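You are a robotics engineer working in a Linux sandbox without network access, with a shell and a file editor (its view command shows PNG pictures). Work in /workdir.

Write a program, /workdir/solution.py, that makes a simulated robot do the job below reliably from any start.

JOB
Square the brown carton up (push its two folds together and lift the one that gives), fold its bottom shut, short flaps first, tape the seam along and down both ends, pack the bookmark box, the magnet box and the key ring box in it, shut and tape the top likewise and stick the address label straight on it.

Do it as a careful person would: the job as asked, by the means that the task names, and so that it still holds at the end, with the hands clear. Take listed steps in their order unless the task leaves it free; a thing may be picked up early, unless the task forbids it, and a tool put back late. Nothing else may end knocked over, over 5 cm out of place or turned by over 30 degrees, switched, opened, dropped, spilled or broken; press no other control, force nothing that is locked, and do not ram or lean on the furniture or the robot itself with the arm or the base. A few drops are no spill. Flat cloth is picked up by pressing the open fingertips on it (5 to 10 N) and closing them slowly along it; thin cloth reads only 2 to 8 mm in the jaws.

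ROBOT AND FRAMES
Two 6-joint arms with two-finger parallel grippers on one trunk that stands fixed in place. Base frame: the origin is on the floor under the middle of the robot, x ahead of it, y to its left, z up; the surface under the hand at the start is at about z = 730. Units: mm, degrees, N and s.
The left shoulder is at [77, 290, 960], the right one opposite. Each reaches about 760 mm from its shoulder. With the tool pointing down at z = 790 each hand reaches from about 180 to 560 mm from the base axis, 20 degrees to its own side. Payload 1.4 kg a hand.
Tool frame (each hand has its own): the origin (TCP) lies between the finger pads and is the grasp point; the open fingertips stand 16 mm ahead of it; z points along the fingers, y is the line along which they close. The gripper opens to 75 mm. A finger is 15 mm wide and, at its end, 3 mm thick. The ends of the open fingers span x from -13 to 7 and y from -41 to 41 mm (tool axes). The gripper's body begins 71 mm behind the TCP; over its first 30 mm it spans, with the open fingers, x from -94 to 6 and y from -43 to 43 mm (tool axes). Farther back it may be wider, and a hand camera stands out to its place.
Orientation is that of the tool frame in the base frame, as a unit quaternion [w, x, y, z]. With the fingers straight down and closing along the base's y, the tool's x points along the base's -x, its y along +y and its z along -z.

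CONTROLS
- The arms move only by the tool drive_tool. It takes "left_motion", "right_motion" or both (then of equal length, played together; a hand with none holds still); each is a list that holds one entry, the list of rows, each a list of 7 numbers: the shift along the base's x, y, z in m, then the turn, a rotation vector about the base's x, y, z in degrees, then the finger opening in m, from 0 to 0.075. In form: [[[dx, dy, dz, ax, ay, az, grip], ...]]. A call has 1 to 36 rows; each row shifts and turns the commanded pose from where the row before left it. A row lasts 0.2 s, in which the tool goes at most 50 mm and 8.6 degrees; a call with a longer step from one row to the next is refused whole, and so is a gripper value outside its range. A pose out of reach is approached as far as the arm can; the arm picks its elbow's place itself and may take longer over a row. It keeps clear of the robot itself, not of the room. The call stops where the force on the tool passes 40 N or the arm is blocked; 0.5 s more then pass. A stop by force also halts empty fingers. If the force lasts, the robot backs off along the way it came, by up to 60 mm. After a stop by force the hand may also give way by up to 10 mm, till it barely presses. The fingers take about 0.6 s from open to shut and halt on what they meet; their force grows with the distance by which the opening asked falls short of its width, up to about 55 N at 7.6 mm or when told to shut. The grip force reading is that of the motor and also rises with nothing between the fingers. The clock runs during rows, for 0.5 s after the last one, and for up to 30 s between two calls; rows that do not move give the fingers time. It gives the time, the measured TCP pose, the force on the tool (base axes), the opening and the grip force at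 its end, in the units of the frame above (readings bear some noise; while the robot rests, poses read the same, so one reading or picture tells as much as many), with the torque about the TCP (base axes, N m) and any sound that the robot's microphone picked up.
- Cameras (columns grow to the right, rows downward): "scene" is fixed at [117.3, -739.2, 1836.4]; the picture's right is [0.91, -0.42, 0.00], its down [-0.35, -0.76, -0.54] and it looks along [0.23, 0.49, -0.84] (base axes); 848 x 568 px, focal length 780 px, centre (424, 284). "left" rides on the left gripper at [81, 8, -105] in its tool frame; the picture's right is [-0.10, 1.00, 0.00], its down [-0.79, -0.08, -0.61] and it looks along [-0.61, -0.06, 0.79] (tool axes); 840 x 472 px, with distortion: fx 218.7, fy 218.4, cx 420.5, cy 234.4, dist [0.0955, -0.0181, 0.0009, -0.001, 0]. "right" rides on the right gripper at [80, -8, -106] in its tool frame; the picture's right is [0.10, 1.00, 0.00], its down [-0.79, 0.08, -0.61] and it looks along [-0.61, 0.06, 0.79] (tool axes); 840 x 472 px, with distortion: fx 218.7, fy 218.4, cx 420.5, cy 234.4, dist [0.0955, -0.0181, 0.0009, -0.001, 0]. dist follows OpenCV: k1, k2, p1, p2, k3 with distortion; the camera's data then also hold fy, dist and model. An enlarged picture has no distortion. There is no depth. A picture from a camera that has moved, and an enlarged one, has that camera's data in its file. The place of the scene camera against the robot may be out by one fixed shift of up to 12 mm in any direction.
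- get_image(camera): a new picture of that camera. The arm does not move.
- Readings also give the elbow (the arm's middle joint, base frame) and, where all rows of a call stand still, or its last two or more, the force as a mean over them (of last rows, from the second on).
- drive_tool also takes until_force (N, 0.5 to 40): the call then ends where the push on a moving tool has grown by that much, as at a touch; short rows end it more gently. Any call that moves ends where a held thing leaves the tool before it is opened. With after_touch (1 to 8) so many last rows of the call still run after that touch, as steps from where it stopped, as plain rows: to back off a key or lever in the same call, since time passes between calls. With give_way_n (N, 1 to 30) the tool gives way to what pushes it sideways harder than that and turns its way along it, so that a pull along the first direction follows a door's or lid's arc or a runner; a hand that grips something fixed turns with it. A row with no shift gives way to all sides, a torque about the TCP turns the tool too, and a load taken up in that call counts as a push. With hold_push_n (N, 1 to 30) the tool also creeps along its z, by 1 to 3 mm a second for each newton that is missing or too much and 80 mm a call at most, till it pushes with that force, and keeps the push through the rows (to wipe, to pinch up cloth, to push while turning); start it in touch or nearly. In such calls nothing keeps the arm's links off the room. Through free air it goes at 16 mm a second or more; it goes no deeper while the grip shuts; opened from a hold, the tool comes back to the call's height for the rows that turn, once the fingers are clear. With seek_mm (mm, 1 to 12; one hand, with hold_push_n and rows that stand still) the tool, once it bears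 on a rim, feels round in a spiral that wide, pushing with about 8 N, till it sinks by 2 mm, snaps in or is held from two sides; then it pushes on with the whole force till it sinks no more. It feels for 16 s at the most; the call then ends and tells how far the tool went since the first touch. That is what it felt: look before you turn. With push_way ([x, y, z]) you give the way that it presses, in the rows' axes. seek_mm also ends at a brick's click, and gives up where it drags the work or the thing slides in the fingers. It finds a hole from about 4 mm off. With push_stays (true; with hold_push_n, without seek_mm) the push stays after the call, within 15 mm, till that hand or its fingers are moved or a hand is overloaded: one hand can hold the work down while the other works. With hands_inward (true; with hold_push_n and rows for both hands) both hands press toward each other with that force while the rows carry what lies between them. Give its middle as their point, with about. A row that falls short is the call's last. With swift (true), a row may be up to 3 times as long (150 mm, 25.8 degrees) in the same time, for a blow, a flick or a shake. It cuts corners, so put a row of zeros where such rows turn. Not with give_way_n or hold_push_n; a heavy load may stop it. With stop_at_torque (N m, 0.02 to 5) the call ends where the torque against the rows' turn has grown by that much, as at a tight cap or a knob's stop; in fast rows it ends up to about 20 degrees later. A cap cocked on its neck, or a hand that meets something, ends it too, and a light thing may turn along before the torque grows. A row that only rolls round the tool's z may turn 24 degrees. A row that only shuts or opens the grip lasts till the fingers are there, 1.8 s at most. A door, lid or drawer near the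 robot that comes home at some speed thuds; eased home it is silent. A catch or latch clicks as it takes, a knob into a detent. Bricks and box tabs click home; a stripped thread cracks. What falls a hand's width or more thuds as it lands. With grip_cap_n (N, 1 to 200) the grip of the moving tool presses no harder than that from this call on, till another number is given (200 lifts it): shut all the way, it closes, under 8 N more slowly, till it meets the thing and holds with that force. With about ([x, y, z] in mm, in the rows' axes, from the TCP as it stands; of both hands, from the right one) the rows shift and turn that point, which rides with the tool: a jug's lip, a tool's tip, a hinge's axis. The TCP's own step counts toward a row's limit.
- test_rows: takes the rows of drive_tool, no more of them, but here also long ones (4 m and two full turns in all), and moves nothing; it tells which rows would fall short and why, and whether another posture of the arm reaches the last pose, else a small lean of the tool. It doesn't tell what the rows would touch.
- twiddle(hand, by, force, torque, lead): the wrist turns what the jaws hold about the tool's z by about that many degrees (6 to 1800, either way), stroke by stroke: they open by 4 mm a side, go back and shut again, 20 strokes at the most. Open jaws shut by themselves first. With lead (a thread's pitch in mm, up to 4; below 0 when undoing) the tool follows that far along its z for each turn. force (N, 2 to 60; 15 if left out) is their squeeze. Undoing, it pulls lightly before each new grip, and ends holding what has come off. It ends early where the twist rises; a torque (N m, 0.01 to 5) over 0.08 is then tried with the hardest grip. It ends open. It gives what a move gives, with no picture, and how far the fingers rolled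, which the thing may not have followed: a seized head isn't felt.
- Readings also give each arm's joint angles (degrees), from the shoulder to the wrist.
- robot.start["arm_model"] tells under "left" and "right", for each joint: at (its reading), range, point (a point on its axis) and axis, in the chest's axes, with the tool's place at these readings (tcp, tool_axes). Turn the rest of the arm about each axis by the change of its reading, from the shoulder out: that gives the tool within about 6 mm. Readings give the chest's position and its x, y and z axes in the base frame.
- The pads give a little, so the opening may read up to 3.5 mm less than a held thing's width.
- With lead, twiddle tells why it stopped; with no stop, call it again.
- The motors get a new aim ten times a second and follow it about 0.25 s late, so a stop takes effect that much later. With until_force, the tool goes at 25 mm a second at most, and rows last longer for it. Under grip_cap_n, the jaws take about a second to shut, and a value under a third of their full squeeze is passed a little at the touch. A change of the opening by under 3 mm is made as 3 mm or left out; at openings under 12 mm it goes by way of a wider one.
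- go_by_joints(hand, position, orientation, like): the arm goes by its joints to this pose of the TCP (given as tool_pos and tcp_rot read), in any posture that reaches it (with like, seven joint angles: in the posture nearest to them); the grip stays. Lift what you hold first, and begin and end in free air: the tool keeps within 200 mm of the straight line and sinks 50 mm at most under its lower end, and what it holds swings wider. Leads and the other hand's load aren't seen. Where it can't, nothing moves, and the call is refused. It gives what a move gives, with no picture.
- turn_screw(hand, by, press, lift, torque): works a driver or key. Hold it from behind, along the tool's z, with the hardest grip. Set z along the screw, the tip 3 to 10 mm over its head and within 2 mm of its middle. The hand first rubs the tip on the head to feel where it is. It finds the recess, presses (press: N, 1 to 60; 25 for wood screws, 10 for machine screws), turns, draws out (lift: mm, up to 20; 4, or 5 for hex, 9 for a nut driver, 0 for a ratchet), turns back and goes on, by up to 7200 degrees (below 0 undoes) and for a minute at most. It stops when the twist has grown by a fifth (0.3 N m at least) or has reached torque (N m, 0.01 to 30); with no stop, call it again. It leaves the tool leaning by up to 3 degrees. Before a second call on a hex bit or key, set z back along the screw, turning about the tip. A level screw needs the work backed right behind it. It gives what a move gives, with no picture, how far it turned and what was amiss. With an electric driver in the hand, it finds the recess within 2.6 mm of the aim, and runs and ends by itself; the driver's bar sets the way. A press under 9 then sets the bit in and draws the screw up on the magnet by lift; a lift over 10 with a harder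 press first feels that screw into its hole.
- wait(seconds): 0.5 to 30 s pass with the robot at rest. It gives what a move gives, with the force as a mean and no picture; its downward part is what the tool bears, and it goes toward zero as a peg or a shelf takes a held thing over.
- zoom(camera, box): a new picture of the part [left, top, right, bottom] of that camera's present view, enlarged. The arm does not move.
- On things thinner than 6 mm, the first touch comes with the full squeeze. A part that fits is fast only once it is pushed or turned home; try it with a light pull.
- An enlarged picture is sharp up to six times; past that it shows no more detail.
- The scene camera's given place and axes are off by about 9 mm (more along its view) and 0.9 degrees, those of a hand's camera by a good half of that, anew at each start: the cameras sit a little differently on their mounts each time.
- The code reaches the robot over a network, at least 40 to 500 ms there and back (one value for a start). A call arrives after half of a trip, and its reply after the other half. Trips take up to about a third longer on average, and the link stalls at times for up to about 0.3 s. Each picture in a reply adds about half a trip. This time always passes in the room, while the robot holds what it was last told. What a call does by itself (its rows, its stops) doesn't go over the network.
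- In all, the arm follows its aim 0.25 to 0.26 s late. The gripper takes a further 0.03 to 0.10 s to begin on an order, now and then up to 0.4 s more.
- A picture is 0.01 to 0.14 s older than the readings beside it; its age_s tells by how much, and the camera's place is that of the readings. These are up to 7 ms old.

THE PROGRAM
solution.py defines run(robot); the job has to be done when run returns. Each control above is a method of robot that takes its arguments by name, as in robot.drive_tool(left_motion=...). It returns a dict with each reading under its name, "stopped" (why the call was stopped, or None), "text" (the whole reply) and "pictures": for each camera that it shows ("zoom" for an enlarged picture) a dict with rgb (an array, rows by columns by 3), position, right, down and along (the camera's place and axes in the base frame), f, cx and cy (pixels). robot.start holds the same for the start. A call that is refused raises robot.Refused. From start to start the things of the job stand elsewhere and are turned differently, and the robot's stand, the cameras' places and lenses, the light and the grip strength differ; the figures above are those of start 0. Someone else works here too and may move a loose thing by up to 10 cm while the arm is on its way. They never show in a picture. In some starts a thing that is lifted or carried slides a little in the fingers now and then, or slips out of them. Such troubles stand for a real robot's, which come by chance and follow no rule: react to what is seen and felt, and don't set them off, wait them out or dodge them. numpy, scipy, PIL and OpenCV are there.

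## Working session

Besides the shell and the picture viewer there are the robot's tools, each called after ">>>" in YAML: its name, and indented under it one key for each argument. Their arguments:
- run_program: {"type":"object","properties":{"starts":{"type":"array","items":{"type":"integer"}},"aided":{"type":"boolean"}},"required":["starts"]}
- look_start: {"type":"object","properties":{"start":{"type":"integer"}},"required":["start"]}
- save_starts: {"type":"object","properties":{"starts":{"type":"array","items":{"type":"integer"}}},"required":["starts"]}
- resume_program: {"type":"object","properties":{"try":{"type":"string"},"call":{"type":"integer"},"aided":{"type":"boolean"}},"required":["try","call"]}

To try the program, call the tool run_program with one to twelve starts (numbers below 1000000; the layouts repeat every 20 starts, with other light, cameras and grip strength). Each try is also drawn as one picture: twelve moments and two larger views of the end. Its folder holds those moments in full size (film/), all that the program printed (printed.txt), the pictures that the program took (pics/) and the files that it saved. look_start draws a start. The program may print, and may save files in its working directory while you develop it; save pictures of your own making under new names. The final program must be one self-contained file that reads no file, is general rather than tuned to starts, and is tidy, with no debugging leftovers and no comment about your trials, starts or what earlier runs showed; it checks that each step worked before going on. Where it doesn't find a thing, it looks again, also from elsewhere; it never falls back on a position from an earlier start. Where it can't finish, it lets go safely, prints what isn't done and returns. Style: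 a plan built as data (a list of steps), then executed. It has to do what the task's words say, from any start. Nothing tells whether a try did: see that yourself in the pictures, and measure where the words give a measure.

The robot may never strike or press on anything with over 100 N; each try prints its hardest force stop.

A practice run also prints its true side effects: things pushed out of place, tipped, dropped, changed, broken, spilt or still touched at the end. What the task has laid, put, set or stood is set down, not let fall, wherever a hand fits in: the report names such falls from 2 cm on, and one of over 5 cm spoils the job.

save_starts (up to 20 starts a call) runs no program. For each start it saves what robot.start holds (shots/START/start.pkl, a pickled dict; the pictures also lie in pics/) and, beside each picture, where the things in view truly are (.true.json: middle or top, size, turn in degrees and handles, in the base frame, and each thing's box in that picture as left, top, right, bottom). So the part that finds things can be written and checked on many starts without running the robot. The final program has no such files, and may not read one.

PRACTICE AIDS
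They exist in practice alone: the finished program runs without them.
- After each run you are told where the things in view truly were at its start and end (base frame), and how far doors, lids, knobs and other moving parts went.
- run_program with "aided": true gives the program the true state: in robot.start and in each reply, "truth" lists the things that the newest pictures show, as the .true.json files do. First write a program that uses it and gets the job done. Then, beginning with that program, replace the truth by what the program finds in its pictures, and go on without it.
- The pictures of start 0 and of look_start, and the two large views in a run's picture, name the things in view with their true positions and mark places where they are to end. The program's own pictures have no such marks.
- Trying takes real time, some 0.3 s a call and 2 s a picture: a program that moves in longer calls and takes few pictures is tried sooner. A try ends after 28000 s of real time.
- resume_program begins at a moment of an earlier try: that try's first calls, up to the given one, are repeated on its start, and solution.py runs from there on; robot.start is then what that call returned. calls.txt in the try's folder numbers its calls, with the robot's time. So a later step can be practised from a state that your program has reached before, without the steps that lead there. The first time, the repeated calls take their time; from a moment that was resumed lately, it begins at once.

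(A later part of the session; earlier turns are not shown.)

```bash
cd /workdir/dev && sed -i 's/lost=set(), last_seen=None).items(): job.__dict__.setdefault(k, v)/lost={}, last_seen=None, crease_rise=-2.0).items(): job.__dict__.setdefault(k, v)\n    job.lost = dict(job.lost)/' hook.py && cat > dry4.py <<'E'
"""dry4.py SEEDS... : whole job on a mock with scatter, moved things and slips; layout = seed % 20"""
from dry3 import *
import dry3
mod._log=open(os.devnull,'w'); OUT=[]; mod.print=lambda *a: OUT.append(f'{M.step}:'+a[0].split(': ',1)[-1][:70])
TRUE={}; SEEN={}
def kind(t): return {Carton:(4,2.2),Box:(3.5,2),Gun:(5,2)}.get(type(t),(0,0))
def accept(job,name,fit,doubt=0):
    t=fit.thing
    if name in TRUE: t=TRUE.pop(name)
    else:
        s=SEEN.get(name,t); a,b=kind(t)
        if displacement(s,t)<0.5 or norm(s.centre-t.centre)<0.01 and name in BOXES: a,b=a/4,b/5
        t=t.placed(t.centre+R.normal(size=3)*a,t.yaw+R.normal()*b)
    SEEN[name]=t; return mod._accept(job,name,Fit(t,1,1000))
Job.accept=accept; Job.search=lambda job,name,views: Fit(job.things[name],1,1000)
def lands(job,name,t,reach,turn,least):
    tb=job.things['table']
    for k in range(300):
        d=rz(R.uniform(0,360))[:,0]*R.uniform(*reach)*(1+k/100*(turn>0)); p=t.placed(t.centre+d,t.yaw+R.normal()*turn)
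        if isinstance(t,Box):
            p=p.laid(tb,p.centre,p.yaw)
            if len({tb.level(o) for o in p.outline})>1 or (not turn and p.floor!=t.floor): continue
        if gaps(p.outline,job.rig.solids('table',name)).min()>least and (tb.overhang(p.outline)<20 or getattr(p,'floor',0)>745): return p
_app=Job.approach
def approach(job,name,goals,*a,**k):
    if M.moves and (name in BOXES or name==GUN or name==CARTON and M.step==3 and job.carton.shear<10) and R.random()<0.15:
        p=lands(job,name,job.things[name],(40,100),0,15)
        if p: M.moves-=1; TRUE[name]=p; OUT.append(f'{M.step}:MOVE {name[:4]}{p.centre[:2].round().astype(int).tolist()}')
    _app(job,name,goals,*a,**k)
Job.approach=approach
class Slippy(Mock):
    def drive_tool(s,**k):
        for h,l in s.job.loads.items():
            if s.slips and l.name in BOXES and h+'_motion' in k and len(k[h+'_motion'][0])>5 and sys._getframe(2).f_code.co_name=='follow' and R.random()<0.2:
                rows=k[h+'_motion'][0]; r=super().drive_tool(**{h+'_motion':[rows[:R.integers(1,len(rows))]]})
                b=s.job.rig[h].cargo.carried(Aim(*s.job.rig[h].pose(np.delete(r[h+'_joint angles'],2)),0)); p=lands(s.job,l.name,l.origin.placed(b.centre,b.yaw),(0,50),25,0.5)
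                if p is None: break
                s.slips-=1; TRUE[l.name]=p; OUT.append(f'{s.step}:SLIP {l.name[:4]}{p.centre[:2].round().astype(int).tolist()}{p.yaw:.0f}'); r[h+'_finger_gap']=0; r['stopped']='left the tool'; return r
        return super().drive_tool(**k)
if __name__=='__main__':
  for seed in map(int,sys.argv[1:]):
    R=np.random.default_rng(seed); job=upgrade(surveyed(seed%20)); M=job.rig.robot=Slippy(job); M.moves=int(R.random()<.7); M.slips=int(R.random()<float(os.environ.get('SL',.5))); OUT.clear(); TRUE.clear(); SEEN.clear(); t0=time.process_time(); res='ok'
    job.rig.random=np.random.default_rng(seed); sh=R.normal(size=3)*3
    for n,t in job.things.items(): job.things[n]=t.placed(t.centre+sh+R.normal(size=3)*1.5,t.yaw+R.normal()*.4*(n!='table'))
    SEEN.update(job.things)
    for k in range(1,25):
        M.step=k; job.rig.robot=None; dump(job,f'/tmp/off/pre{seed}.pkl'); job.rig.robot=M
        try: ok=mod._attempt(job,PLAN[k])
        except Exception as e: ok=False; OUT.append(f'CRASH {e!r:.90} '+' '.join(f'{f.name}:{f.lineno}' for f in traceback.extract_tb(e.__traceback__)[-4:]))
        if not ok: res=f'FAIL {k}'; job.rig.robot=None; dump(job,f'/tmp/off/fail{seed}.pkl'); break
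    else: os.remove(f'/tmp/off/pre{seed}.pkl')
    O=[o for o in dict.fromkeys(OUT) if not o.endswith(('has moved.','left the tool.'))]; W=[f'[{k[0]}{k[1]} {k[2]} {v[0]:.0f} {v[1]}]' for k,v in M.worst.items() if v[0]<-1]
    if res!='ok' or W or any('MOVE' not in o and 'SLIP' not in o for o in O): print(seed,f'L{seed%20}',res,f'{time.process_time()-t0:.0f}s',' | '.join(O),*W,flush=True)
    else: print(seed,'clean',flush=True)
E
cat > N <<'E'
#!/bin/bash
# N FIRST LAST : noisy dry runs
cd /workdir/dev
timeout ${TO:-570} python3 dry4.py $(seq $1 2 $2) > /tmp/nA.txt 2>&1 &
timeout ${TO:-570} python3 dry4.py $(seq $(($1+1)) 2 $2) > /tmp/nB.txt 2>&1
wait; cat /tmp/nA.txt /tmp/nB.txt | grep -v clean | sort -n; echo clean: $(cat /tmp/nA.txt /tmp/nB.txt | grep -c clean)
E
chmod +x N; sed -i "s/r\[h+'_finger_gap'\]=BOXES\[f.f_locals\['name'\]\]\[0\]\[1\]-2/r[h+'_finger_gap']=f.f_locals['box'].size[1]-2/" dry3.py; ./N 0 39
```

```text
35 L15 FAIL 1 4s 1:MOVE magn[586, -19] | 1:the magnet box can't be taken where it lies.
36 L16 FAIL 14 13s 1:SLIP magn[568, 158]24 | 14:the magnet box can't be taken where it lies.
clean: 38
```

```bash
cd /workdir/dev && W=150 ./T 102_start88 8 | tail -22; W=150 ./T 102_start88 9 | head -24; W=150 ./T 102_start88 13 | tail -32
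```

```text
#313 roll/m R[-3,118,-12] F[-5,5,-3] g22 d[8,-18,3] c[417,-104,861] w92 b:90,90,53,90
#314 roll/m R[-4,117,-24] F[-7,3,-3] g22 d[10,-21,0] 
#315 roll/m R[-7,112,-41] F[-6,4,-3] g22 d[10,-25,0] c[421,-108,861] w92 b:90,90,53,90
#316 roll/m R[4,141,-44] F[0,0,-3] g22 
#317 lay_tape/m L[441,-45,984] F[0,-1,0] g0 c[420,-108,861] w92 b:89,89,53,53
#319 roll/m R[3,161,-44] F[1,0,-5] g22 
#320 roll/m R[0,175,-40] F[0,0,-4] g22 
#321 roll/m R[3,191,-38] F[0,1,-4] g22 
#322 roll/m R[1,200,-40] F[0,1,-6] g22 
#323 roll/m R[3,213,-40] F[-1,0,-4] g22 
#324 roll/m R[2,221,-40] F[0,-1,-5] g22 
#325 roll/m R[1,231,-39] F[0,-1,-5] g22 
#326 roll/m R[2,241,-39] F[0,-1,-4] g22 
#327 roll/m R[4,244,45] F[0,-2,-5] g22 
#328 put_back/t R[481,-596,848] F[1,-1,-3] g22 c[420,-108,861] w92 b:89,89,53,53
#329 put_back/t R[449,-624,811] F[-2,2,-4] g22 
#330 set_down/m R[453,-625,770] F[0,0,-2] g22 
#331 set_down/m R[453,-620,763] F[0,-2,-2] g22 
#332 set_down/m R[453,-620,758] F[-2,2,-2] g22 
#333 set_down/g R[446,-620,750] F[0,-2,-1] g60 
#334 set_down/m R[445,-620,828] F[0,1,0] g60 
== 8 done call 334 cpu 2
== 9 check the bottom's tape
  see carton p65 m0.82/2000 [420,-111,861] y47 err[0,-3,0]~2 sh92 fl[90,90,90,90] 
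PRINT Trying to check the bottom's tape: tape is missing on the left end and the right end.
#344 free_hands:3339 
#345 back_off/m R[524,-342,939] F[-2,1,0] g75 
  see carton p66 m0.86/1680 [422,-111,861] y46 err[2,-4,0]~3 sh92 fl[53,87,54,91] 
  see carton p68 m0.88/2560 [421,-111,861] y47 err[1,-3,0]~1 sh93 fl[53,87,54,91] 
  see carton p69 m0.85/688 [420,-111,861] y48 err[-1,-4,0]~0 sh93 fl[51,87,55,91] 
#361 catch_far/m R[504,-134,960] F[3,0,1] g0 
#362 press_far/m R[492,-145,910] F[1,0,17] g0 d[-7,-11,-17] c[419,-109,861] w92 b:90,90,53,90
  see carton p70 m0.96/1104 [421,-112,861] y47 err[2,-4,0]~1 sh93 fl[90,90,53,90] 
#366 press_near/m L[359,-78,981] F[-1,-1,1] g40 
#367 press_near/m L[373,-59,913] F[-6,3,16] g40 d[-7,8,-14] c[420,-108,861] w92 b:90,90,90,90
#368 press_near/m L[373,-59,913] F[-6,3,16] g40 d[-11,12,-18] 
#369 press_near/m L[373,-59,911] F[-6,5,20] g40 d[-14,16,-23] 
#370 press_near/m R[494,-143,987] F[-2,-1,-1] g0 
#371 fold_longs/t R[465,-244,1030] F[-2,1,-1] g75 c[420,-108,861] w92 b:90,90,90,90
#372 fold_longs/t R[463,-242,1028] F[1,0,0] g75 
  see carton p72 m0.77/3008 [421,-112,861] y48 err[1,-3,0]~1 sh93 fl[90,90,91,90] 
  see tape p73 m0.82/1134 [465,-596,759] y34 err[-7,-6,0] -0.1 
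  see tape p74 m0.79/801 [467,-595,759] y34 err[-5,-5,0] -0.2 
#381 pick_gun/m R[452,-626,791] F[-1,1,2] g60 
#383 pick_gun/m R[452,-625,745] F[-1,0,1] g60 
#386 pick_gun/g R[453,-627,744] F[-1,1,0] g22 
#554 pick_box/m R[373,17,737] F[0,-1,0] g60 
#556 pick_box/g R[374,16,734] F[0,0,-1] g41 
#557 lift_off/m R[375,16,787] F[0,0,-1] g41 
  see carton p95 m0.92/960 [397,-226,783] y14 err[-4,-2,1]~3 sh88 fl[-1,1,1,-1] 
  load bookmark p96 shift[3.4, -0.1, -0.5] turn[-0.0, -4.7, 0.3] err[1, -7, 1] -0.9
#562 lower_into_carton/m R[376,-206,940] F[2,0,0] g41 
#564 lower_into_carton/m R[370,-204,825] F[-1,0,-2] g41 c[400,-224,782] w92 b:90,90,90,90 t:-1,0,1,0 >>  25: the force on the tool changed by as much 
#565 lower_into_carton/m R[375,-204,927] F[-1,0,-2] g41 
PRINT Trying to pack the bookmark box: something stopped the bookmark box on its way into the carton.
#566 free_hands:3339 
#567 put_back/t R[415,-96,1009] F[-1,0,0] g41 
#568 put_back/t R[377,15,796] F[0,0,0] g41 
#569 set_down/m R[379,14,749] F[-1,0,-1] g41 
#570 set_down/m R[377,17,741] F[0,0,0] g41 
#571 set_down/m R[377,16,737] F[-1,-1,1] g41 
#572 set_down/g R[377,17,735] F[0,-1,1] g60 
#573 set_down/m R[378,16,810] F[0,-1,0] g60 
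  see carton p97 m0.94/2224 [399,-227,783] y16 err[-2,-3,1]~1 sh88 fl[-1,1,1,-1] 
  see bookmark p98 m1.00/360 [356,14,742] y0 err[1,-3,0] -0.7 
#579 pick_box/m R[379,14,774] F[0,0,1] g60 
#582 pick_box/m R[379,15,736] F[0,0,0] g60 
#583 pick_box/g R[379,14,733] F[-1,1,-1] g41 
#584 lift_off/m R[380,15,788] F[0,0,-1] g41 
  see carton p99 m0.90/944 [399,-226,783] y15 err[-1,-2,1]~1 sh88 fl[0,-2,0,-1] 
  load bookmark p100 shift[1.6, 0.2, -3.3] turn[0.0, -0.8, -0.1] err[0, -6, 2] -0.4
#589 lower_into_carton/m R[376,-207,938] F[0,0,-1] g41 
#592 lower_into_carton/m R[362,-209,779] F[1,0,0] g41 
#594 lower_into_carton/m R[363,-211,742] F[1,-2,2] g41 
#595 lower_into_carton/g R[362,-211,741] F[0,0,0] g51 c[396,-223,782] w92 b:90,90,90,90
#596 lower_into_carton/m R[378,-207,926] F[0,0,0] g51 c[395,-223,782] w92 b:90,90,90,90
  see bookmark p101 m1.00/444 [366,-238,758] y106 err[1,-7,9] -1.0 
== 13 done call 597 cpu 7
```

```bash
cd /workdir/dev && W=170 ./T 102_start88 7 | tail -12; W=170 ./T 102_start88 8 | head -40; cat ../fin/j_tape.py
```

```text
#257 bend_long/m L[320,-92,949] F[-1,1,0] g2 c[412,-100,862] w89 b:90,90,39,90
#258 leave_long/g L[320,-92,949] F[0,0,-1] g34 c[410,-100,861] w89 b:90,90,30,90
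#259 leave_long/m L[302,-47,974] F[1,-1,0] g34 
  see carton p57 m0.95/1120 [415,-108,861] y46 err[5,-9,0]~1 sh88 fl[91,90,30,100] 
#262 press_near/m L[335,-81,990] F[0,0,0] g40 
#265 press_near/m L[363,-54,914] F[-3,2,13] g40 d[-7,12,-11] c[412,-99,861] w89 b:90,90,90,90
#266 press_near/m L[364,-53,914] F[-4,2,14] g40 d[-12,19,-15] 
#267 press_near/m L[363,-51,912] F[-3,0,13] g39 d[-17,25,-20] c[412,-98,861] w89 b:90,90,90,90
#268 press_near/m R[493,-137,983] F[-2,-1,-2] g0 c[412,-98,861] w89 b:90,90,90,90
#269 fold_longs/t R[456,-239,1031] F[-1,0,-1] g75 
  see carton p59 m0.70/3040 [415,-103,861] y46 err[2,-5,0]~1 sh88 fl[91,90,89,100] 
== 7 done call 271 cpu 4
== 8 tape the bottom
  see tape p60 m0.79/1134 [465,-589,759] y36 err[-7,-6,0] 0.1 
  see tape p61 m0.89/837 [465,-591,759] y36 err[-7,-8,0] -0.2 
#276 pick_gun/m R[451,-622,793] F[0,-1,1] g60 
#278 pick_gun/m R[450,-621,745] F[0,1,0] g60 
#280 pick_gun/g R[451,-623,744] F[-2,2,0] g22 
#281 tape/m R[453,-624,824] F[0,0,-4] g22 
#282 tape/t R[583,-243,1121] F[1,0,-3] g22 
  load tape p63 shift[5.6, -2.0, -8.7] turn[-3.3, -3.1, 1.0] err[-4, -6, -2] 23.4
#287 lay_tape/m L[364,-51,912] F[-4,1,20] g40 d[-17,25,-22] 
#288 roll/m R[0,-168,-27] F[2,0,-4] g22 
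#289 roll/m R[2,-153,-37] F[1,0,-3] g22 
#290 roll/m R[2,-137,-40] F[2,0,-4] g22 
#291 roll/m R[2,-131,-38] F[2,-1,-4] g22 
#292 roll/m R[0,-115,-42] F[6,-5,-3] g22 d[-20,19,0] 
#293 roll/m R[2,-115,-29] F[4,-4,-5] g22 d[-21,18,4] 
#294 roll/m R[0,-115,-9] F[4,-4,-5] g22 d[-21,18,3] 
#295 climb/m R[4,-111,7] F[2,-1,-3] g22 
#296 climb/m R[4,-109,11] F[2,-2,-2] g22 
#297 roll/m R[-5,-87,10] F[0,0,3] g22 
#298 roll/m R[-5,-61,12] F[0,0,1] g22 
#299 roll/m R[-1,-28,13] F[-1,0,0] g22 
#300 roll/m R[0,1,13] F[2,-1,2] g22 
#301 lay_tape/m L[367,-52,919] F[-3,0,2] g40 c[413,-98,861] w89 b:90,90,88,90
#302 lay_tape/m L[470,3,952] F[0,1,0] g0 c[413,-97,861] w89 b:90,90,53,90
#303 roll/m R[-1,35,12] F[1,0,3] g22 c[412,-98,861] w89 b:90,90,53,90
#304 roll/m R[-2,60,12] F[-1,-2,2] g22 c[412,-98,861] w89 b:90,90,53,90
#305 roll/m R[-1,81,11] F[0,-1,2] g22 
#306 roll/m R[-1,101,12] F[0,-1,1] g22 
#307 lay_tape/m L[439,-46,920] F[0,1,1] g0 
#308 lay_tape/m L[444,-44,907] F[0,0,18] g0 d[-37,32,-46] 
#309 roll/m R[1,123,6] F[-1,-1,-3] g22 
#310 roll/m R[1,143,4] F[0,0,-4] g22 
#311 roll/m R[0,134,4] F[0,0,-3] g22 
#312 roll/m R[-2,130,-10] F[0,0,-3] g22 
#313 roll/m R[-3,118,-12] F[-5,5,-3] g22 d[8,-18,3] c[417,-104,861] w92 b:90,90,53,90
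#314 roll/m R[-4,117,-24] F[-7,3,-3] g22 d[10,-21,0] 
#315 roll/m R[-7,112,-41] F[-6,4,-3] g22 d[10,-25,0] c[421,-108,861] w92 b:90,90,53,90
#316 roll/m R[4,141,-44] F[0,0,-3] g22 
#317 lay_tape/m L[441,-45,984] F[0,-1,0] g0 c[420,-108,861] w92 b:89,89,53,53


# ---------------------------------------------------------------- taping

GUN_UPRIGHT = rz(-90) @ np.array([[0, 1, 0], [0, 0, -1], [-1, 0, 0]])
GUN_IN_HAND = Gun(vec(0, 0, 0), np.eye(3)).seen_from(gun_aim(Gun(vec(0, 0, 0), np.eye(3)), WORKING_GRASP))
Stop = namedtuple("Stop", "along height pitch against force", defaults=(None, 0.0))
Stop.__doc__ = "A place of the gun's roller along the seam and over the top, the gun's pitch, and what it bears on."
RIGHT_END, TOP, LEFT_END = (0, 1, 0), (0, 0, -1), (0, -1, 0)
BESIDE = Stop(-200, 30, 5)
SET_ON = [Stop(-165, -30, 5), Stop(-150, -42, 2), Stop(-135, -42, 2)]
UP_THE_END = [Stop(-128, -42, 2, RIGHT_END), *(Stop(-125, height, 2, RIGHT_END, 7) for height in (-42, -26, -10))]
OVER_THE_EDGE = [Stop(-125, height, min(5 + 2 * height, 28), RIGHT_END, 3.5) for height in range(0, 31, 5)]
FIRST_HALF = [Stop(along, 11.5, pitch, TOP, 7) for along, pitch in ((-85, 28), (-55, 21), (-25, 14), (2, 10))]
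SECOND_HALF = [Stop(along, 11.5, pitch, TOP, 7) for along, pitch in ((30, 17), (58, 28), (82, 39), (100, 48))]
DOWN_THE_END = [Stop(116, 11.5, 50, TOP, 5), Stop(138, 11.5, 50, TOP, 4), Stop(138, -2, 50), Stop(135, -14, 50),
                *(Stop(125, height, 50, LEFT_END, 5 - 0.09 * height) for height in (-14, -28, -44)), Stop(140, -44, 50, LEFT_END)]
TEAR_OFF = [Stop(along, -42, pitch) for along, pitch in
            ((160, 45), (175, 35), (190, 25), (200, 20), (210, 15), (220, 10), (230, 10), (240, 10))] + [Stop(240, 40, 10)]


def roller_aim(held, carton, stop):
    """The aim that brings the gun, as it lies in the hand, to a stop."""
    rotation = carton.rotation @ GUN_UPRIGHT @ rz(stop.pitch)
    gun = Gun(carton.at(0, stop.along, 52.7 + stop.height) - rotation @ GUN_ROLLER, rotation)
    return replace(held.aim_for(gun), at=held.at(*GUN_ROLLER), push=stop.force * carton.rotation @ (stop.against or NO_PUSH))


def anchor(carton, along, up=0, out=0):
    """The left fingertips on the far flap, where they keep the carton from sliding, or above it."""
    aim = tip_at(carton.at(56 + 55 * out, along + (30 - along) * out, 55.7 + up), carton.rotation @ leaning(-120, 60))
    return aim if up else aim.pushing(carton.rotation @ (0, 1.5, -18))


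def best_anchor(job, held, carton, floor=-math.inf):
    """How far along the carton the left hand leaves room for the right to tape the left end, and the margin."""
    def score(along, low):
        moments = [{LEFT: anchor(carton, along, up), RIGHT: roller_aim(held, carton, DOWN_THE_END[k]), "cargo": {RIGHT: held}}
                   for up, k in ((0, 1), (0, 3), (70, -1))]
        return job.rig.ease(moments, [CARTON, GUN], max(low, floor))
    return best((-15, 20, 60), score, 18)


def taping_moments(carton):
    stops = (BESIDE, SET_ON[1], UP_THE_END[-1], SECOND_HALF[-1], *TEAR_OFF[-2:])
    return ([{RIGHT: roller_aim(GUN_IN_HAND, carton, stop), "cargo": {RIGHT: GUN_IN_HAND}} for stop in stops]
            + [{LEFT: aim} for aim in (near_press(carton, 90, 5), anchor(carton, 0, 37, 1))])


def taping_ease(job, carton, floor):
    least = carton_ease(job, long_moments(carton), between(job.carton, carton, 2), floor)
    if least > floor:
        least = min(least, job.rig.ease(taping_moments(carton), [CARTON, GUN], floor))
    return min(least, best_anchor(job, GUN_IN_HAND, carton, floor)[1]) if least > floor else least


def taping_place(job):
    spots = nearest_first(both_ways(15, 3) + [-60, -70, -80], both_ways(20, 3) + [-80, -100], both_ways(5, 2) + [-15, -20])
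    return choose((job.carton.placed(vec(410 + x, -100 + y, 0), 46 + yaw) for x, y, yaw in spots),
                  partial(taping_ease, job), "tape the carton", enough=16)


def roll(job, stops):
    """Takes the gun through the stops, at each making up for what it is off, except against the carton."""
    arm = job.rig[RIGHT]
    for stop in stops:
        job.rig.move({RIGHT: roller_aim(arm.cargo, job.carton, stop)}, speed=8, turn=4)
        if norm(arm.here().point - arm.aim.point) > 28:
            raise Trouble("the tape gun has caught on something")
        arm.correct(0.7, job.carton.rotation @ (stop.against or NO_PUSH))


def climb(job):
    """Raises the roller, which bears on the right end, until it rolls over the edge onto the top."""
    arm = job.rig[RIGHT]
    for stop in OVER_THE_EDGE:
        job.rig.move({RIGHT: roller_aim(arm.cargo, job.carton, stop)}, speed=6, turn=3)
        if (arm.here().point - arm.aim.point) @ job.carton.rotation[:, 1] > 14:
            return
    raise Trouble("the tape gun's roller does not get over the edge")


def lay_tape(job):
    """Runs one strip up the right end, along the seam and down the left end, and tears it off."""
    rig, carton = job.rig, job.carton
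    steady = partial(anchor, carton, best_anchor(job, rig[RIGHT].cargo, carton)[0])
    job.holding = False
    rig.move({LEFT: rig[LEFT].aim.pushing(carton.rotation @ (0, -2, -15))})
    rig.heard.clear()
    roll(job, SET_ON + UP_THE_END)
    climb(job)
    roll(job, FIRST_HALF)
    job.carton = replace(carton.folded(**dict.fromkeys(SIDES, 90)), taped=True)
    clear = rig[LEFT].aim.moved(carton.rotation @ (6, 4, 25))
    rig.move({LEFT: rig[LEFT].aim.up(0)}, speed=4, loose=True)
    rig.move({LEFT: clear}, {LEFT: clear.moved(carton.rotation @ (64, 16, 20))}, {LEFT: steady(37, 1)}, loose=True)
    roll(job, SECOND_HALF)
    rig.move({LEFT: steady(27)}, {LEFT: steady(3)})
    rig.move({LEFT: steady()}, speed=5)
    roll(job, DOWN_THE_END)
    rig.move({LEFT: steady(70)})
    job.park(LEFT)
    job.sealed = "snap" not in rig.heard
    roll(job, TEAR_OFF)


def view_ends(job):
    """Looks at the carton from both ends of its seam, and gives the two views."""
    carton, views = job.carton, []
    for hand, eye, target in ((LEFT, (-20, 240, 220), (0, 90, 20)), (RIGHT, (-160, -250, 130), (60, -150, 0))):
        job.park(OTHER[hand])
        views.append(job.view_from(hand, carton.at(*eye), carton.at(*target)))
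    if not job.accept(CARTON, locate(carton, views, job.screens(CARTON), {"x": 21, "y": 21, "yaw": 12}, ["shear"])):
        job.find(CARTON, RIGHT, afresh=True)
        if displacement(carton, job.carton) > 30:
            raise Moved("the carton has moved")
    return views


def hold_flaps(job):
    """Brings the left hand back onto the long flaps, whether a faulty strip keeps them down or not."""
    view_ends(job)
    if not job.carton.taped:
        return fold_longs(job)
    bring_in_reach(job, taping_place(job), taping_moments)
    job.park(RIGHT)
    job.rig.travel({LEFT: near_press(job.carton, 90, 80)})
    job.rig.move({LEFT: near_press(job.carton, 90, 20)})
    job.rig.settle(LEFT)
    job.rig.move({LEFT: near_press(job.carton, 90, 4)}, {LEFT: near_press(job.carton, 90, 4, 12)}, speed=4)
    job.holding = True


def tape(job):
    rig = job.rig
    if not job.sealed:
        if not job.holding:
            hold_flaps(job)
        ready_gun(job)
        pick_gun(job, WORKING_GRASP)
        rig.move({RIGHT: rig[RIGHT].aim.up(80)}, speed=15)
        rig.travel({RIGHT: roller_aim(rig[RIGHT].cargo, job.carton, BESIDE)}, speed=30)
        rig.settle(RIGHT)
        job.sight_load(RIGHT, HANDS)
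        lay_tape(job)
        put_back(job, RIGHT)


def bare(carton, views, face, spots):
    """How many of the spots on a face are seen to look no different from the card on either side of them."""
    points = np.array([[carton.at(*spot) + across * carton.rotation[:, 0] for spot in spots] for across in (7, -7, 45, -45)])
    contrast = np.full(len(spots), -np.inf)
    for view in views:
        colours, valid = view.sample(view.colours(), points)
        valid = valid.all(0) & (unit(view.centre - points[0]) @ carton.rotation @ face < -0.2)
        difference = np.linalg.norm((colours[:2] - colours[2:].mean(0)) * (0.25, 1, 0.4), axis=-1).min(0)
        contrast[valid] = np.maximum(contrast, difference)[valid]
    return int((np.isfinite(contrast) & (contrast < 0.04)).sum())


def check_tape(job):
    """Looks at the strip. Where part of it is missing, the seam is taped again."""
    tape(job)
    views = view_ends(job)
    faces = {"top": (TOP, [(0, along, 52.7) for along in range(-96, 97, 6)]),
             **{f"{hand} end": (face, [(0, 113.4 * SIDE[hand], height) for height in range(40, 15, -4)])
                for hand, face in ((LEFT, LEFT_END), (RIGHT, RIGHT_END))}}
    missing = [name for name, face in faces.items() if bare(job.carton, views, *face) > 1]
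    if missing or not job.carton.taped:
        job.sealed = False
        raise Trouble(f"tape is missing on the {' and the '.join(missing or ['flaps'])}")
```

```bash
cd /workdir/dev && grep -H "tape is missing" ../runs/09[0-9]*/log.txt ../runs/10*/log.txt | cut -c9-140; for r in ../runs/102_*/log.txt; do echo $r; grep -A8 "lay_tape:[0-9]*/m L.*g[34][0-9] d" $r | grep "roll.*-1[123][0-9],-" | tail -n +3 | cut -d' ' -f3-4 | tr '\n' ' ' | cut -c1-420; echo; done; grep HEARD ../runs/102_start88/log.txt; python3 sf.py 102_start88:62 102_start88:63 102_start88:64 102_start88:65
```

```text
090_start0/log.txt:PRINT Trying to check the bottom's tape: tape is missing on the top.
090_start11/log.txt:PRINT Trying to check the bottom's tape: tape is missing on the top.
090_start13/log.txt:PRINT Trying to check the bottom's tape: tape is missing on the top and the left end.
090_start14/log.txt:PRINT Trying to check the bottom's tape: tape is missing on the top.
090_start8/log.txt:PRINT Trying to check the top's tape: tape is missing on the top.
091_start15/log.txt:PRINT Trying to check the bottom's tape: tape is missing on the left end.
102_start88/log.txt:PRINT Trying to check the bottom's tape: tape is missing on the left end and the right end.
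../runs/102_start80/log.txt
R[4,-124,-39] F[7,-5,-4] R[0,-124,-28] F[4,-4,-5] R[-1,-124,-9] F[4,-3,-4] R[2,-136,-41] F[2,0,-3] R[2,-129,-41] F[2,-1,-4] R[0,-118,-41] F[6,-4,-4] R[2,-118,-25] F[5,-3,-5] R[2,-118,-9] F[5,-3,-6] 

../runs/102_start82/log.txt
R[2,-115,-42] F[4,-4,-4] R[1,-116,-26] F[4,-4,-4] R[-1,-116,-9] F[4,-3,-6] R[3,-136,-41] F[1,0,-4] R[2,-129,-39] F[2,0,-5] R[3,-118,-40] F[8,-4,-5] R[2,-117,-25] F[5,-4,-4] R[0,-118,-10] F[4,-3,-5] 

../runs/102_start83/log.txt
R[3,-117,-38] F[6,-5,-4] R[1,-117,-26] F[2,-4,-5] R[2,-117,-10] F[3,-4,-6] R[0,-135,-42] F[2,0,-4] R[4,-130,-39] F[2,-1,-4] R[4,-115,-40] F[5,-4,-3] R[5,-116,-25] F[4,-4,-6] R[0,-116,-9] F[2,-4,-6] 

../runs/102_start84/log.txt
R[1,-113,-40] F[5,-5,-4] R[1,-113,-26] F[3,-4,-6] R[1,-114,-9] F[4,-4,-6] 

../runs/102_start85/log.txt
R[2,-118,-40] F[5,-6,-3] R[1,-117,-28] F[3,-4,-5] R[0,-118,-9] F[3,-4,-6] 

../runs/102_start86/log.txt

../runs/102_start88/log.txt
R[0,-115,-42] F[6,-5,-3] R[2,-115,-29] F[4,-4,-5] R[0,-115,-9] F[4,-4,-5] R[2,-135,-41] F[2,0,-4] R[2,-129,-40] F[2,0,-3] R[2,-116,-39] F[5,-4,-3] R[2,-117,-26] F[3,-3,-6] R[0,-116,-10] F[5,-4,-5] R[3,-134,-42] F[2,-1,-4] R[3,-129,-40] F[2,0,-4] R[0,-115,-40] F[6,-4,-4] R[-1,-114,-27] F[3,-4,-4] R[0,-115,-11] F[4,-3,-5] 

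../runs/102_start95/log.txt
R[5,-118,-40] F[5,-4,-4] R[-2,-118,-27] F[4,-4,-6] R[0,-119,-9] F[3,-2,-6] R[1,-135,-42] F[2,-1,-4] R[4,-130,-41] F[2,-1,-4] R[2,-118,-39] F[7,-5,-4] R[-1,-118,-27] F[3,-4,-7] R[-2,-119,-12] F[4,-4,-5] 

HEARD rip rip rip rip rip rip rip rip rip rip rip rip rip snap
HEARD rip rip rip rip rip rip rip rip rip rip rip rip rip snapTraceback (most recent call last):
  File "/workdir/dev/sf.py", line 5, in <module>
    r,p,*n=a.split(':'); p=int(p); d=obj(r,f'fit{p:03d}'); t=d['fit'].thing
                                     ~~~^^^^^^^^^^^^^^^^^
  File "/workdir/dev/off.py", line 9, in obj
    def obj(r,name): return undump(open(glob.glob(f'{rundir(r)}/{name}*')[0],'rb').read())
                                        ~~~~~~~~~~~~~~~~~~~~~~~~~~~~~~~~~^^^
IndexError: list index out of range
```

View /workdir/w/a.png

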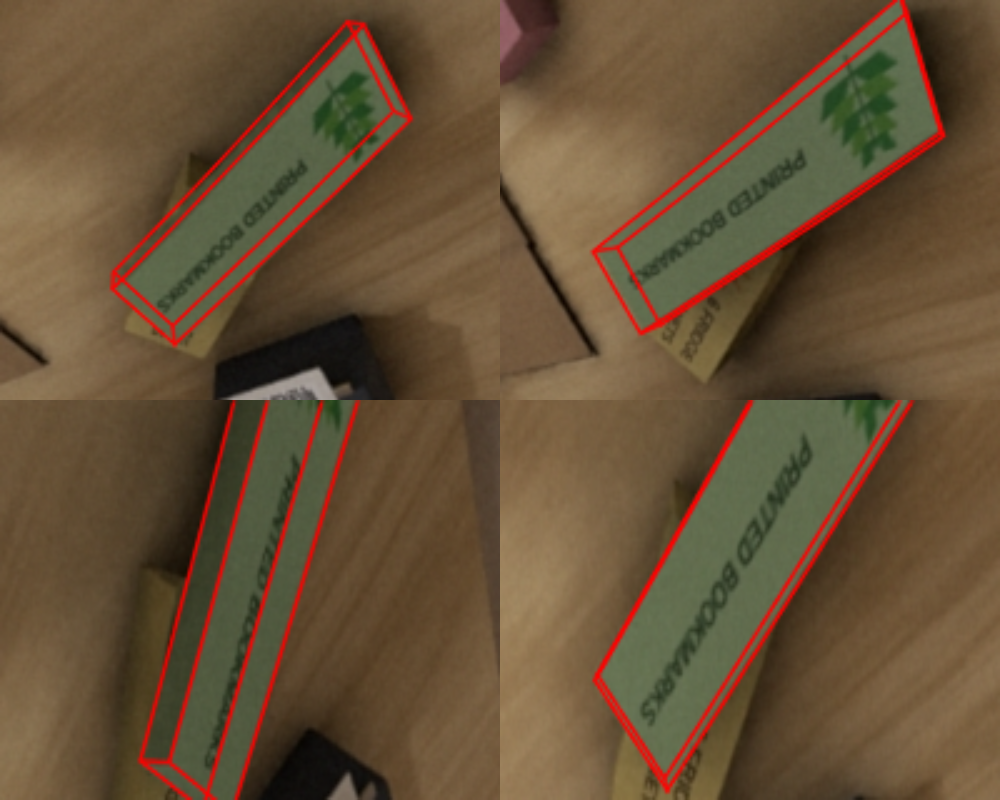

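```bash
cd /workdir/dev && grep -n -i "rip" ../runs/102_start88/log.txt | head -20 | cut -c1-200; sed -n 395,400p ../runs/102_start88/calls.txt | cut -c1-200; grep "load tape" ../runs/10[02]*/log.txt | cut -c9-140
```

```text
385:#399 roll:2748/m R[2,-116,-39] F[5,-4,-3] g22 d[-23,18,1]  >> heard: rip
386:#400 roll:2748/m R[2,-117,-26] F[3,-3,-6] g22 d[-24,18,3]  >> heard: rip
387:#401 roll:2748/m R[0,-116,-10] F[5,-4,-5] g22 d[-23,18,3]  >> heard: rip
392:#406 roll:2748/m R[-1,-92,13] F[1,-1,2] g22  >> heard: rip
393:#407 roll:2748/m R[-1,-60,14] F[1,0,2] g22  >> heard: rip
394:#408 roll:2748/m R[0,-27,15] F[0,0,1] g22  >> heard: rip
398:#412 roll:2748/m R[-1,36,16] F[0,0,4] g22  >> heard: rip
399:#413 roll:2748/m R[-3,58,14] F[0,-1,3] g22  >> heard: rip
400:#414 roll:2748/m R[-2,83,14] F[0,-1,2] g22  >> heard: rip, rip
401:#415 roll:2748/m R[0,100,13] F[0,0,2] g22  >> heard: rip
408:#422 roll:2748/m R[-3,121,-13] F[-5,4,-5] g22 d[10,-23,7] c[424,-112,861] w92 b:90,90,90,90 t:0,0,0,1 >> heard: rip
410:#424 roll:2748/m R[-5,114,-40] F[-5,5,-3] g22 d[11,-29,6]  >> heard: rip
440:HEARD rip rip rip rip rip rip rip rip rip rip rip rip rip snap
779:#782 roll:2748/m R[0,-115,-40] F[6,-4,-4] g22 d[-25,20,0]  >> heard: rip
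780:#783 roll:2748/m R[-1,-114,-27] F[3,-4,-4] g22 d[-25,20,3]  >> heard: rip
781:#784 roll:2748/m R[0,-115,-11] F[4,-3,-5] g22 d[-25,19,4]  >> heard: rip
785:#788 roll:2748/m R[-2,-91,12] F[2,-1,3] g22  >> heard: rip
786:#789 roll:2748/m R[-1,-60,13] F[0,-1,2] g22  >> heard: rip
787:#790 roll:2748/m R[-2,-27,14] F[0,-1,2] g22  >> heard: rip
791:#794 roll:2748/m R[-1,35,14] F[2,1,3] g22  >> heard: rip
395 660.7 s drive_tool
396 661.8 s drive_tool
397 662.7 s drive_tool
398 663.5 s drive_tool
399 664.5 s drive_tool
400 665.4 s drive_tool
100_start41/log.txt:  load tape p80 shift[-3.7, 3.9, 4.2] turn[0.2, 3.7, -1.2] err[-8, -5, 3] 40.0
100_start41/log.txt:  load tape p136 shift[-0.6, 0.5, 3.2] turn[-0.4, 2.1, 0.1] err[-6, -1, 4] 20.5
100_start47/log.txt:  load tape p59 shift[-1.3, 0.0, 2.4] turn[0.8, 2.2, 0.3] err[-8, -6, 4] 15.4
100_start47/log.txt:  load tape p120 shift[-1.1, -0.5, 3.1] turn[1.3, 2.1, 0.1] err[-7, -6, 3] 15.5
100_start49/log.txt:  load tape p65 shift[-1.2, 1.0, 3.1] turn[1.9, 1.9, -0.4] err[-2, 0, 3] 11.7
100_start49/log.txt:  load tape p125 shift[-3.0, 3.0, 4.2] turn[-0.0, 4.0, -0.8] err[-4, -1, 2] 33.1
100_start53/log.txt:  load tape p70 shift[-2.0, 2.2, 3.6] turn[0.5, 2.7, -0.4] err[-4, -8, 4] 20.3
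100_start53/log.txt:  load tape p126 shift[-1.0, -0.3, 2.9] turn[1.5, 1.7, 0.1] err[-3, -6, 3] 6.9
100_start56/log.txt:  load tape p69 shift[-5.8, 3.1, 1.9] turn[-1.3, 4.6, -1.3] err[-6, -6, 4] 39.8
100_start56/log.txt:  load tape p121 shift[-0.8, 0.8, 3.3] turn[-0.5, 1.1, 0.0] err[-4, 0, 3] -23.5
100_start57/log.txt:  load tape p69 shift[-0.9, 0.3, -0.8] turn[0.8, 0.9, -0.5] err[2, -1, 5] 5.0
100_start57/log.txt:  load tape p121 shift[-0.7, 1.1, 1.5] turn[0.8, 1.7, -0.0] err[1, -2, 4] 11.5
100_start58/log.txt:  load tape p68 shift[-1.2, -0.7, 3.6] turn[2.3, 1.3, -0.1] err[-3, -2, 2] 9.2
100_start58/log.txt:  load tape p124 shift[-1.2, 0.5, 4.8] turn[0.8, 0.9, 0.0] err[-4, 0, 1] -19.4
102_start80/log.txt:  load tape p79 shift[-1.4, 0.2, 2.1] turn[-0.3, 2.4, 0.5] err[-5, 0, 4] 21.8
102_start80/log.txt:  load tape p138 shift[0.2, -0.3, 2.3] turn[-0.3, 2.3, 0.8] err[-5, 0, 4] 17.4
102_start82/log.txt:  load tape p63 shift[1.1, -1.1, 0.9] turn[0.2, 1.7, 0.2] err[-3, -6, 2] 7.7
102_start82/log.txt:  load tape p115 shift[-3.8, 3.0, 2.4] turn[0.5, 3.8, -1.1] err[-3, -8, 4] 30.5
102_start83/log.txt:  load tape p65 shift[-3.2, 2.7, 4.8] turn[0.1, 2.8, -0.9] err[-4, -6, 3] 27.0
102_start83/log.txt:  load tape p121 shift[-2.2, 1.7, 5.7] turn[-0.1, 3.2, -0.8] err[-5, -4, 4] 28.5
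102_start84/log.txt:  load tape p63 shift[-1.8, 0.2, 4.3] turn[1.9, 1.8, -0.1] err[-3, -2, 3] 14.0
102_start85/log.txt:  load tape p68 shift[-0.4, 2.2, 4.4] turn[2.4, 1.2, -0.3] err[0, 4, 3] 4.8
102_start88/log.txt:  load tape p63 shift[5.6, -2.0, -8.7] turn[-3.3, -3.1, 1.0] err[-4, -6, -2] 23.4
102_start88/log.txt:  load tape p76 shift[-2.6, 0.1, 1.3] turn[-1.5, 3.7, 0.7] err[-6, -8, 2] 18.0
102_start88/log.txt:  load tape p135 shift[-0.6, -1.4, 0.7] turn[1.3, 0.9, 0.4] err[-4, -3, 3] -3.7
102_start95/log.txt:  load tape p68 shift[-4.1, 0.3, 2.8] turn[-0.7, 3.4, 0.1] err[-8, -9, 5] 31.8
102_start95/log.txt:  load tape p120 shift[-1.1, -1.8, 4.2] turn[1.6, 2.1, 0.1] err[-5, -7, 4] 16.6
```

```bash
cd /workdir/dev && cat > /tmp/c5.py <<'E'
import sys; sys.path.insert(0,'/workdir/dev')
from off import *
print=builtins.print
r='102_start88'; job=upgrade(obj(r,'load063')); mod.RIG[:]=[job.rig]
V=views_of(r,job.rig,[k for k,m in enumerate(metas(r)) if m['number'] in (62,63)])
arm=job.rig[RIGHT]; here=arm.here(); g0=arm.cargo.carried(here); N=("x","y","z","roll","pitch","turn")
print(V[0].truth['teal tape gun'])
def show(f):
    b=f.thing.seen_from(here); a=arm.cargo; print(round(f.match,2),f.seen,(b.at(*GUN_ROLLER)-a.at(*GUN_ROLLER)).round(1),turn_of(a.rotation.T@b.rotation).round(1),f.thing.centre)
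f=refine(g0,V,job.screens(GUN),N); show(f)
f2=refine(f.thing,V,job.screens(GUN),N); show(f2)
for n in N:
    for s in (-4,4): show(refine(g0.varied(n,s),V,job.screens(GUN),N))
ims=[]
for v in V:
    im=drawn(v,[f.thing]); c=v.pixels(f.thing.centre[None])[0].astype(int); x,y=np.clip(c[0]-160,0,520),np.clip(c[1]-130,0,212); ims.append(cv2.resize(im[y:y+260,x:x+320],(800,650)))
save(tile(ims,2))
E
python3 /tmp/c5.py
```

```text
{'name': 'teal tape gun', 'centre': [591.0, -261.0, 1092.0], 'size': [307.0, 125.0, 58.0], 'yaw': -1.0, 'tilt': 96, 'foot_top_z': [930.0, 1253.0], 'handles': [[564.0, -249.0, 1182.0]]}
0.72 540 [ 5.6 -2.  -8.7] [-3.3 -3.1  1. ] [ 587.2 -267.1 1090.4]
0.7 540 [  5.7  -0.8 -10.5] [-4.  -3.3  0.5] [ 586.8 -267.7 1090.3]
0.73 540 [ 5.8 -2.1 -9. ] [-3.3 -3.2  1.1] [ 587.2 -267.2 1090.3]
0.72 540 [ 5.6 -1.3 -9.3] [-3.6 -3.1  0.7] [ 587.1 -267.4 1090.4]
0.72 540 [ 5.3 -1.2 -9. ] [-3.5 -3.   0.6] [ 587.1 -267.5 1090.5]
0.76 540 [ 5.7 -2.2 -8.4] [-3.2 -3.   1.2] [ 587.1 -267.1 1090.4]
0.72 540 [ 5.4 -1.3 -8.9] [-3.  -3.1  0.7] [ 587.2 -267.6 1090.4]
0.74 540 [ 5.5 -2.  -8.5] [-2.9 -3.2  1. ] [ 587.4 -267.2 1090.4]
0.72 540 [ 5.6 -1.8 -8.9] [-3.4 -3.2  0.9] [ 587.3 -267.1 1090.4]
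0.68 522 [ 3.1 -3.3 -0.3] [ 1.3 -2.   1.4] [ 589.1 -266.2 1090.8]
0.73 531 [  5.9  -1.2 -10.3] [-3.7 -3.4  0.6] [ 586.9 -267.7 1090.3]
0.81 522 [-7.  -2.3 16.2] [-0.3  8.1  1.4] [ 584.8 -269.  1093.7]
0.71 540 [ 5.7 -2.1 -8.8] [-3.2 -3.2  1.1] [ 587.1 -267.2 1090.3]
0.72 540 [ 5.6 -2.1 -8.4] [-3.  -3.1  1. ] [ 587.3 -267.2 1090.4]
```

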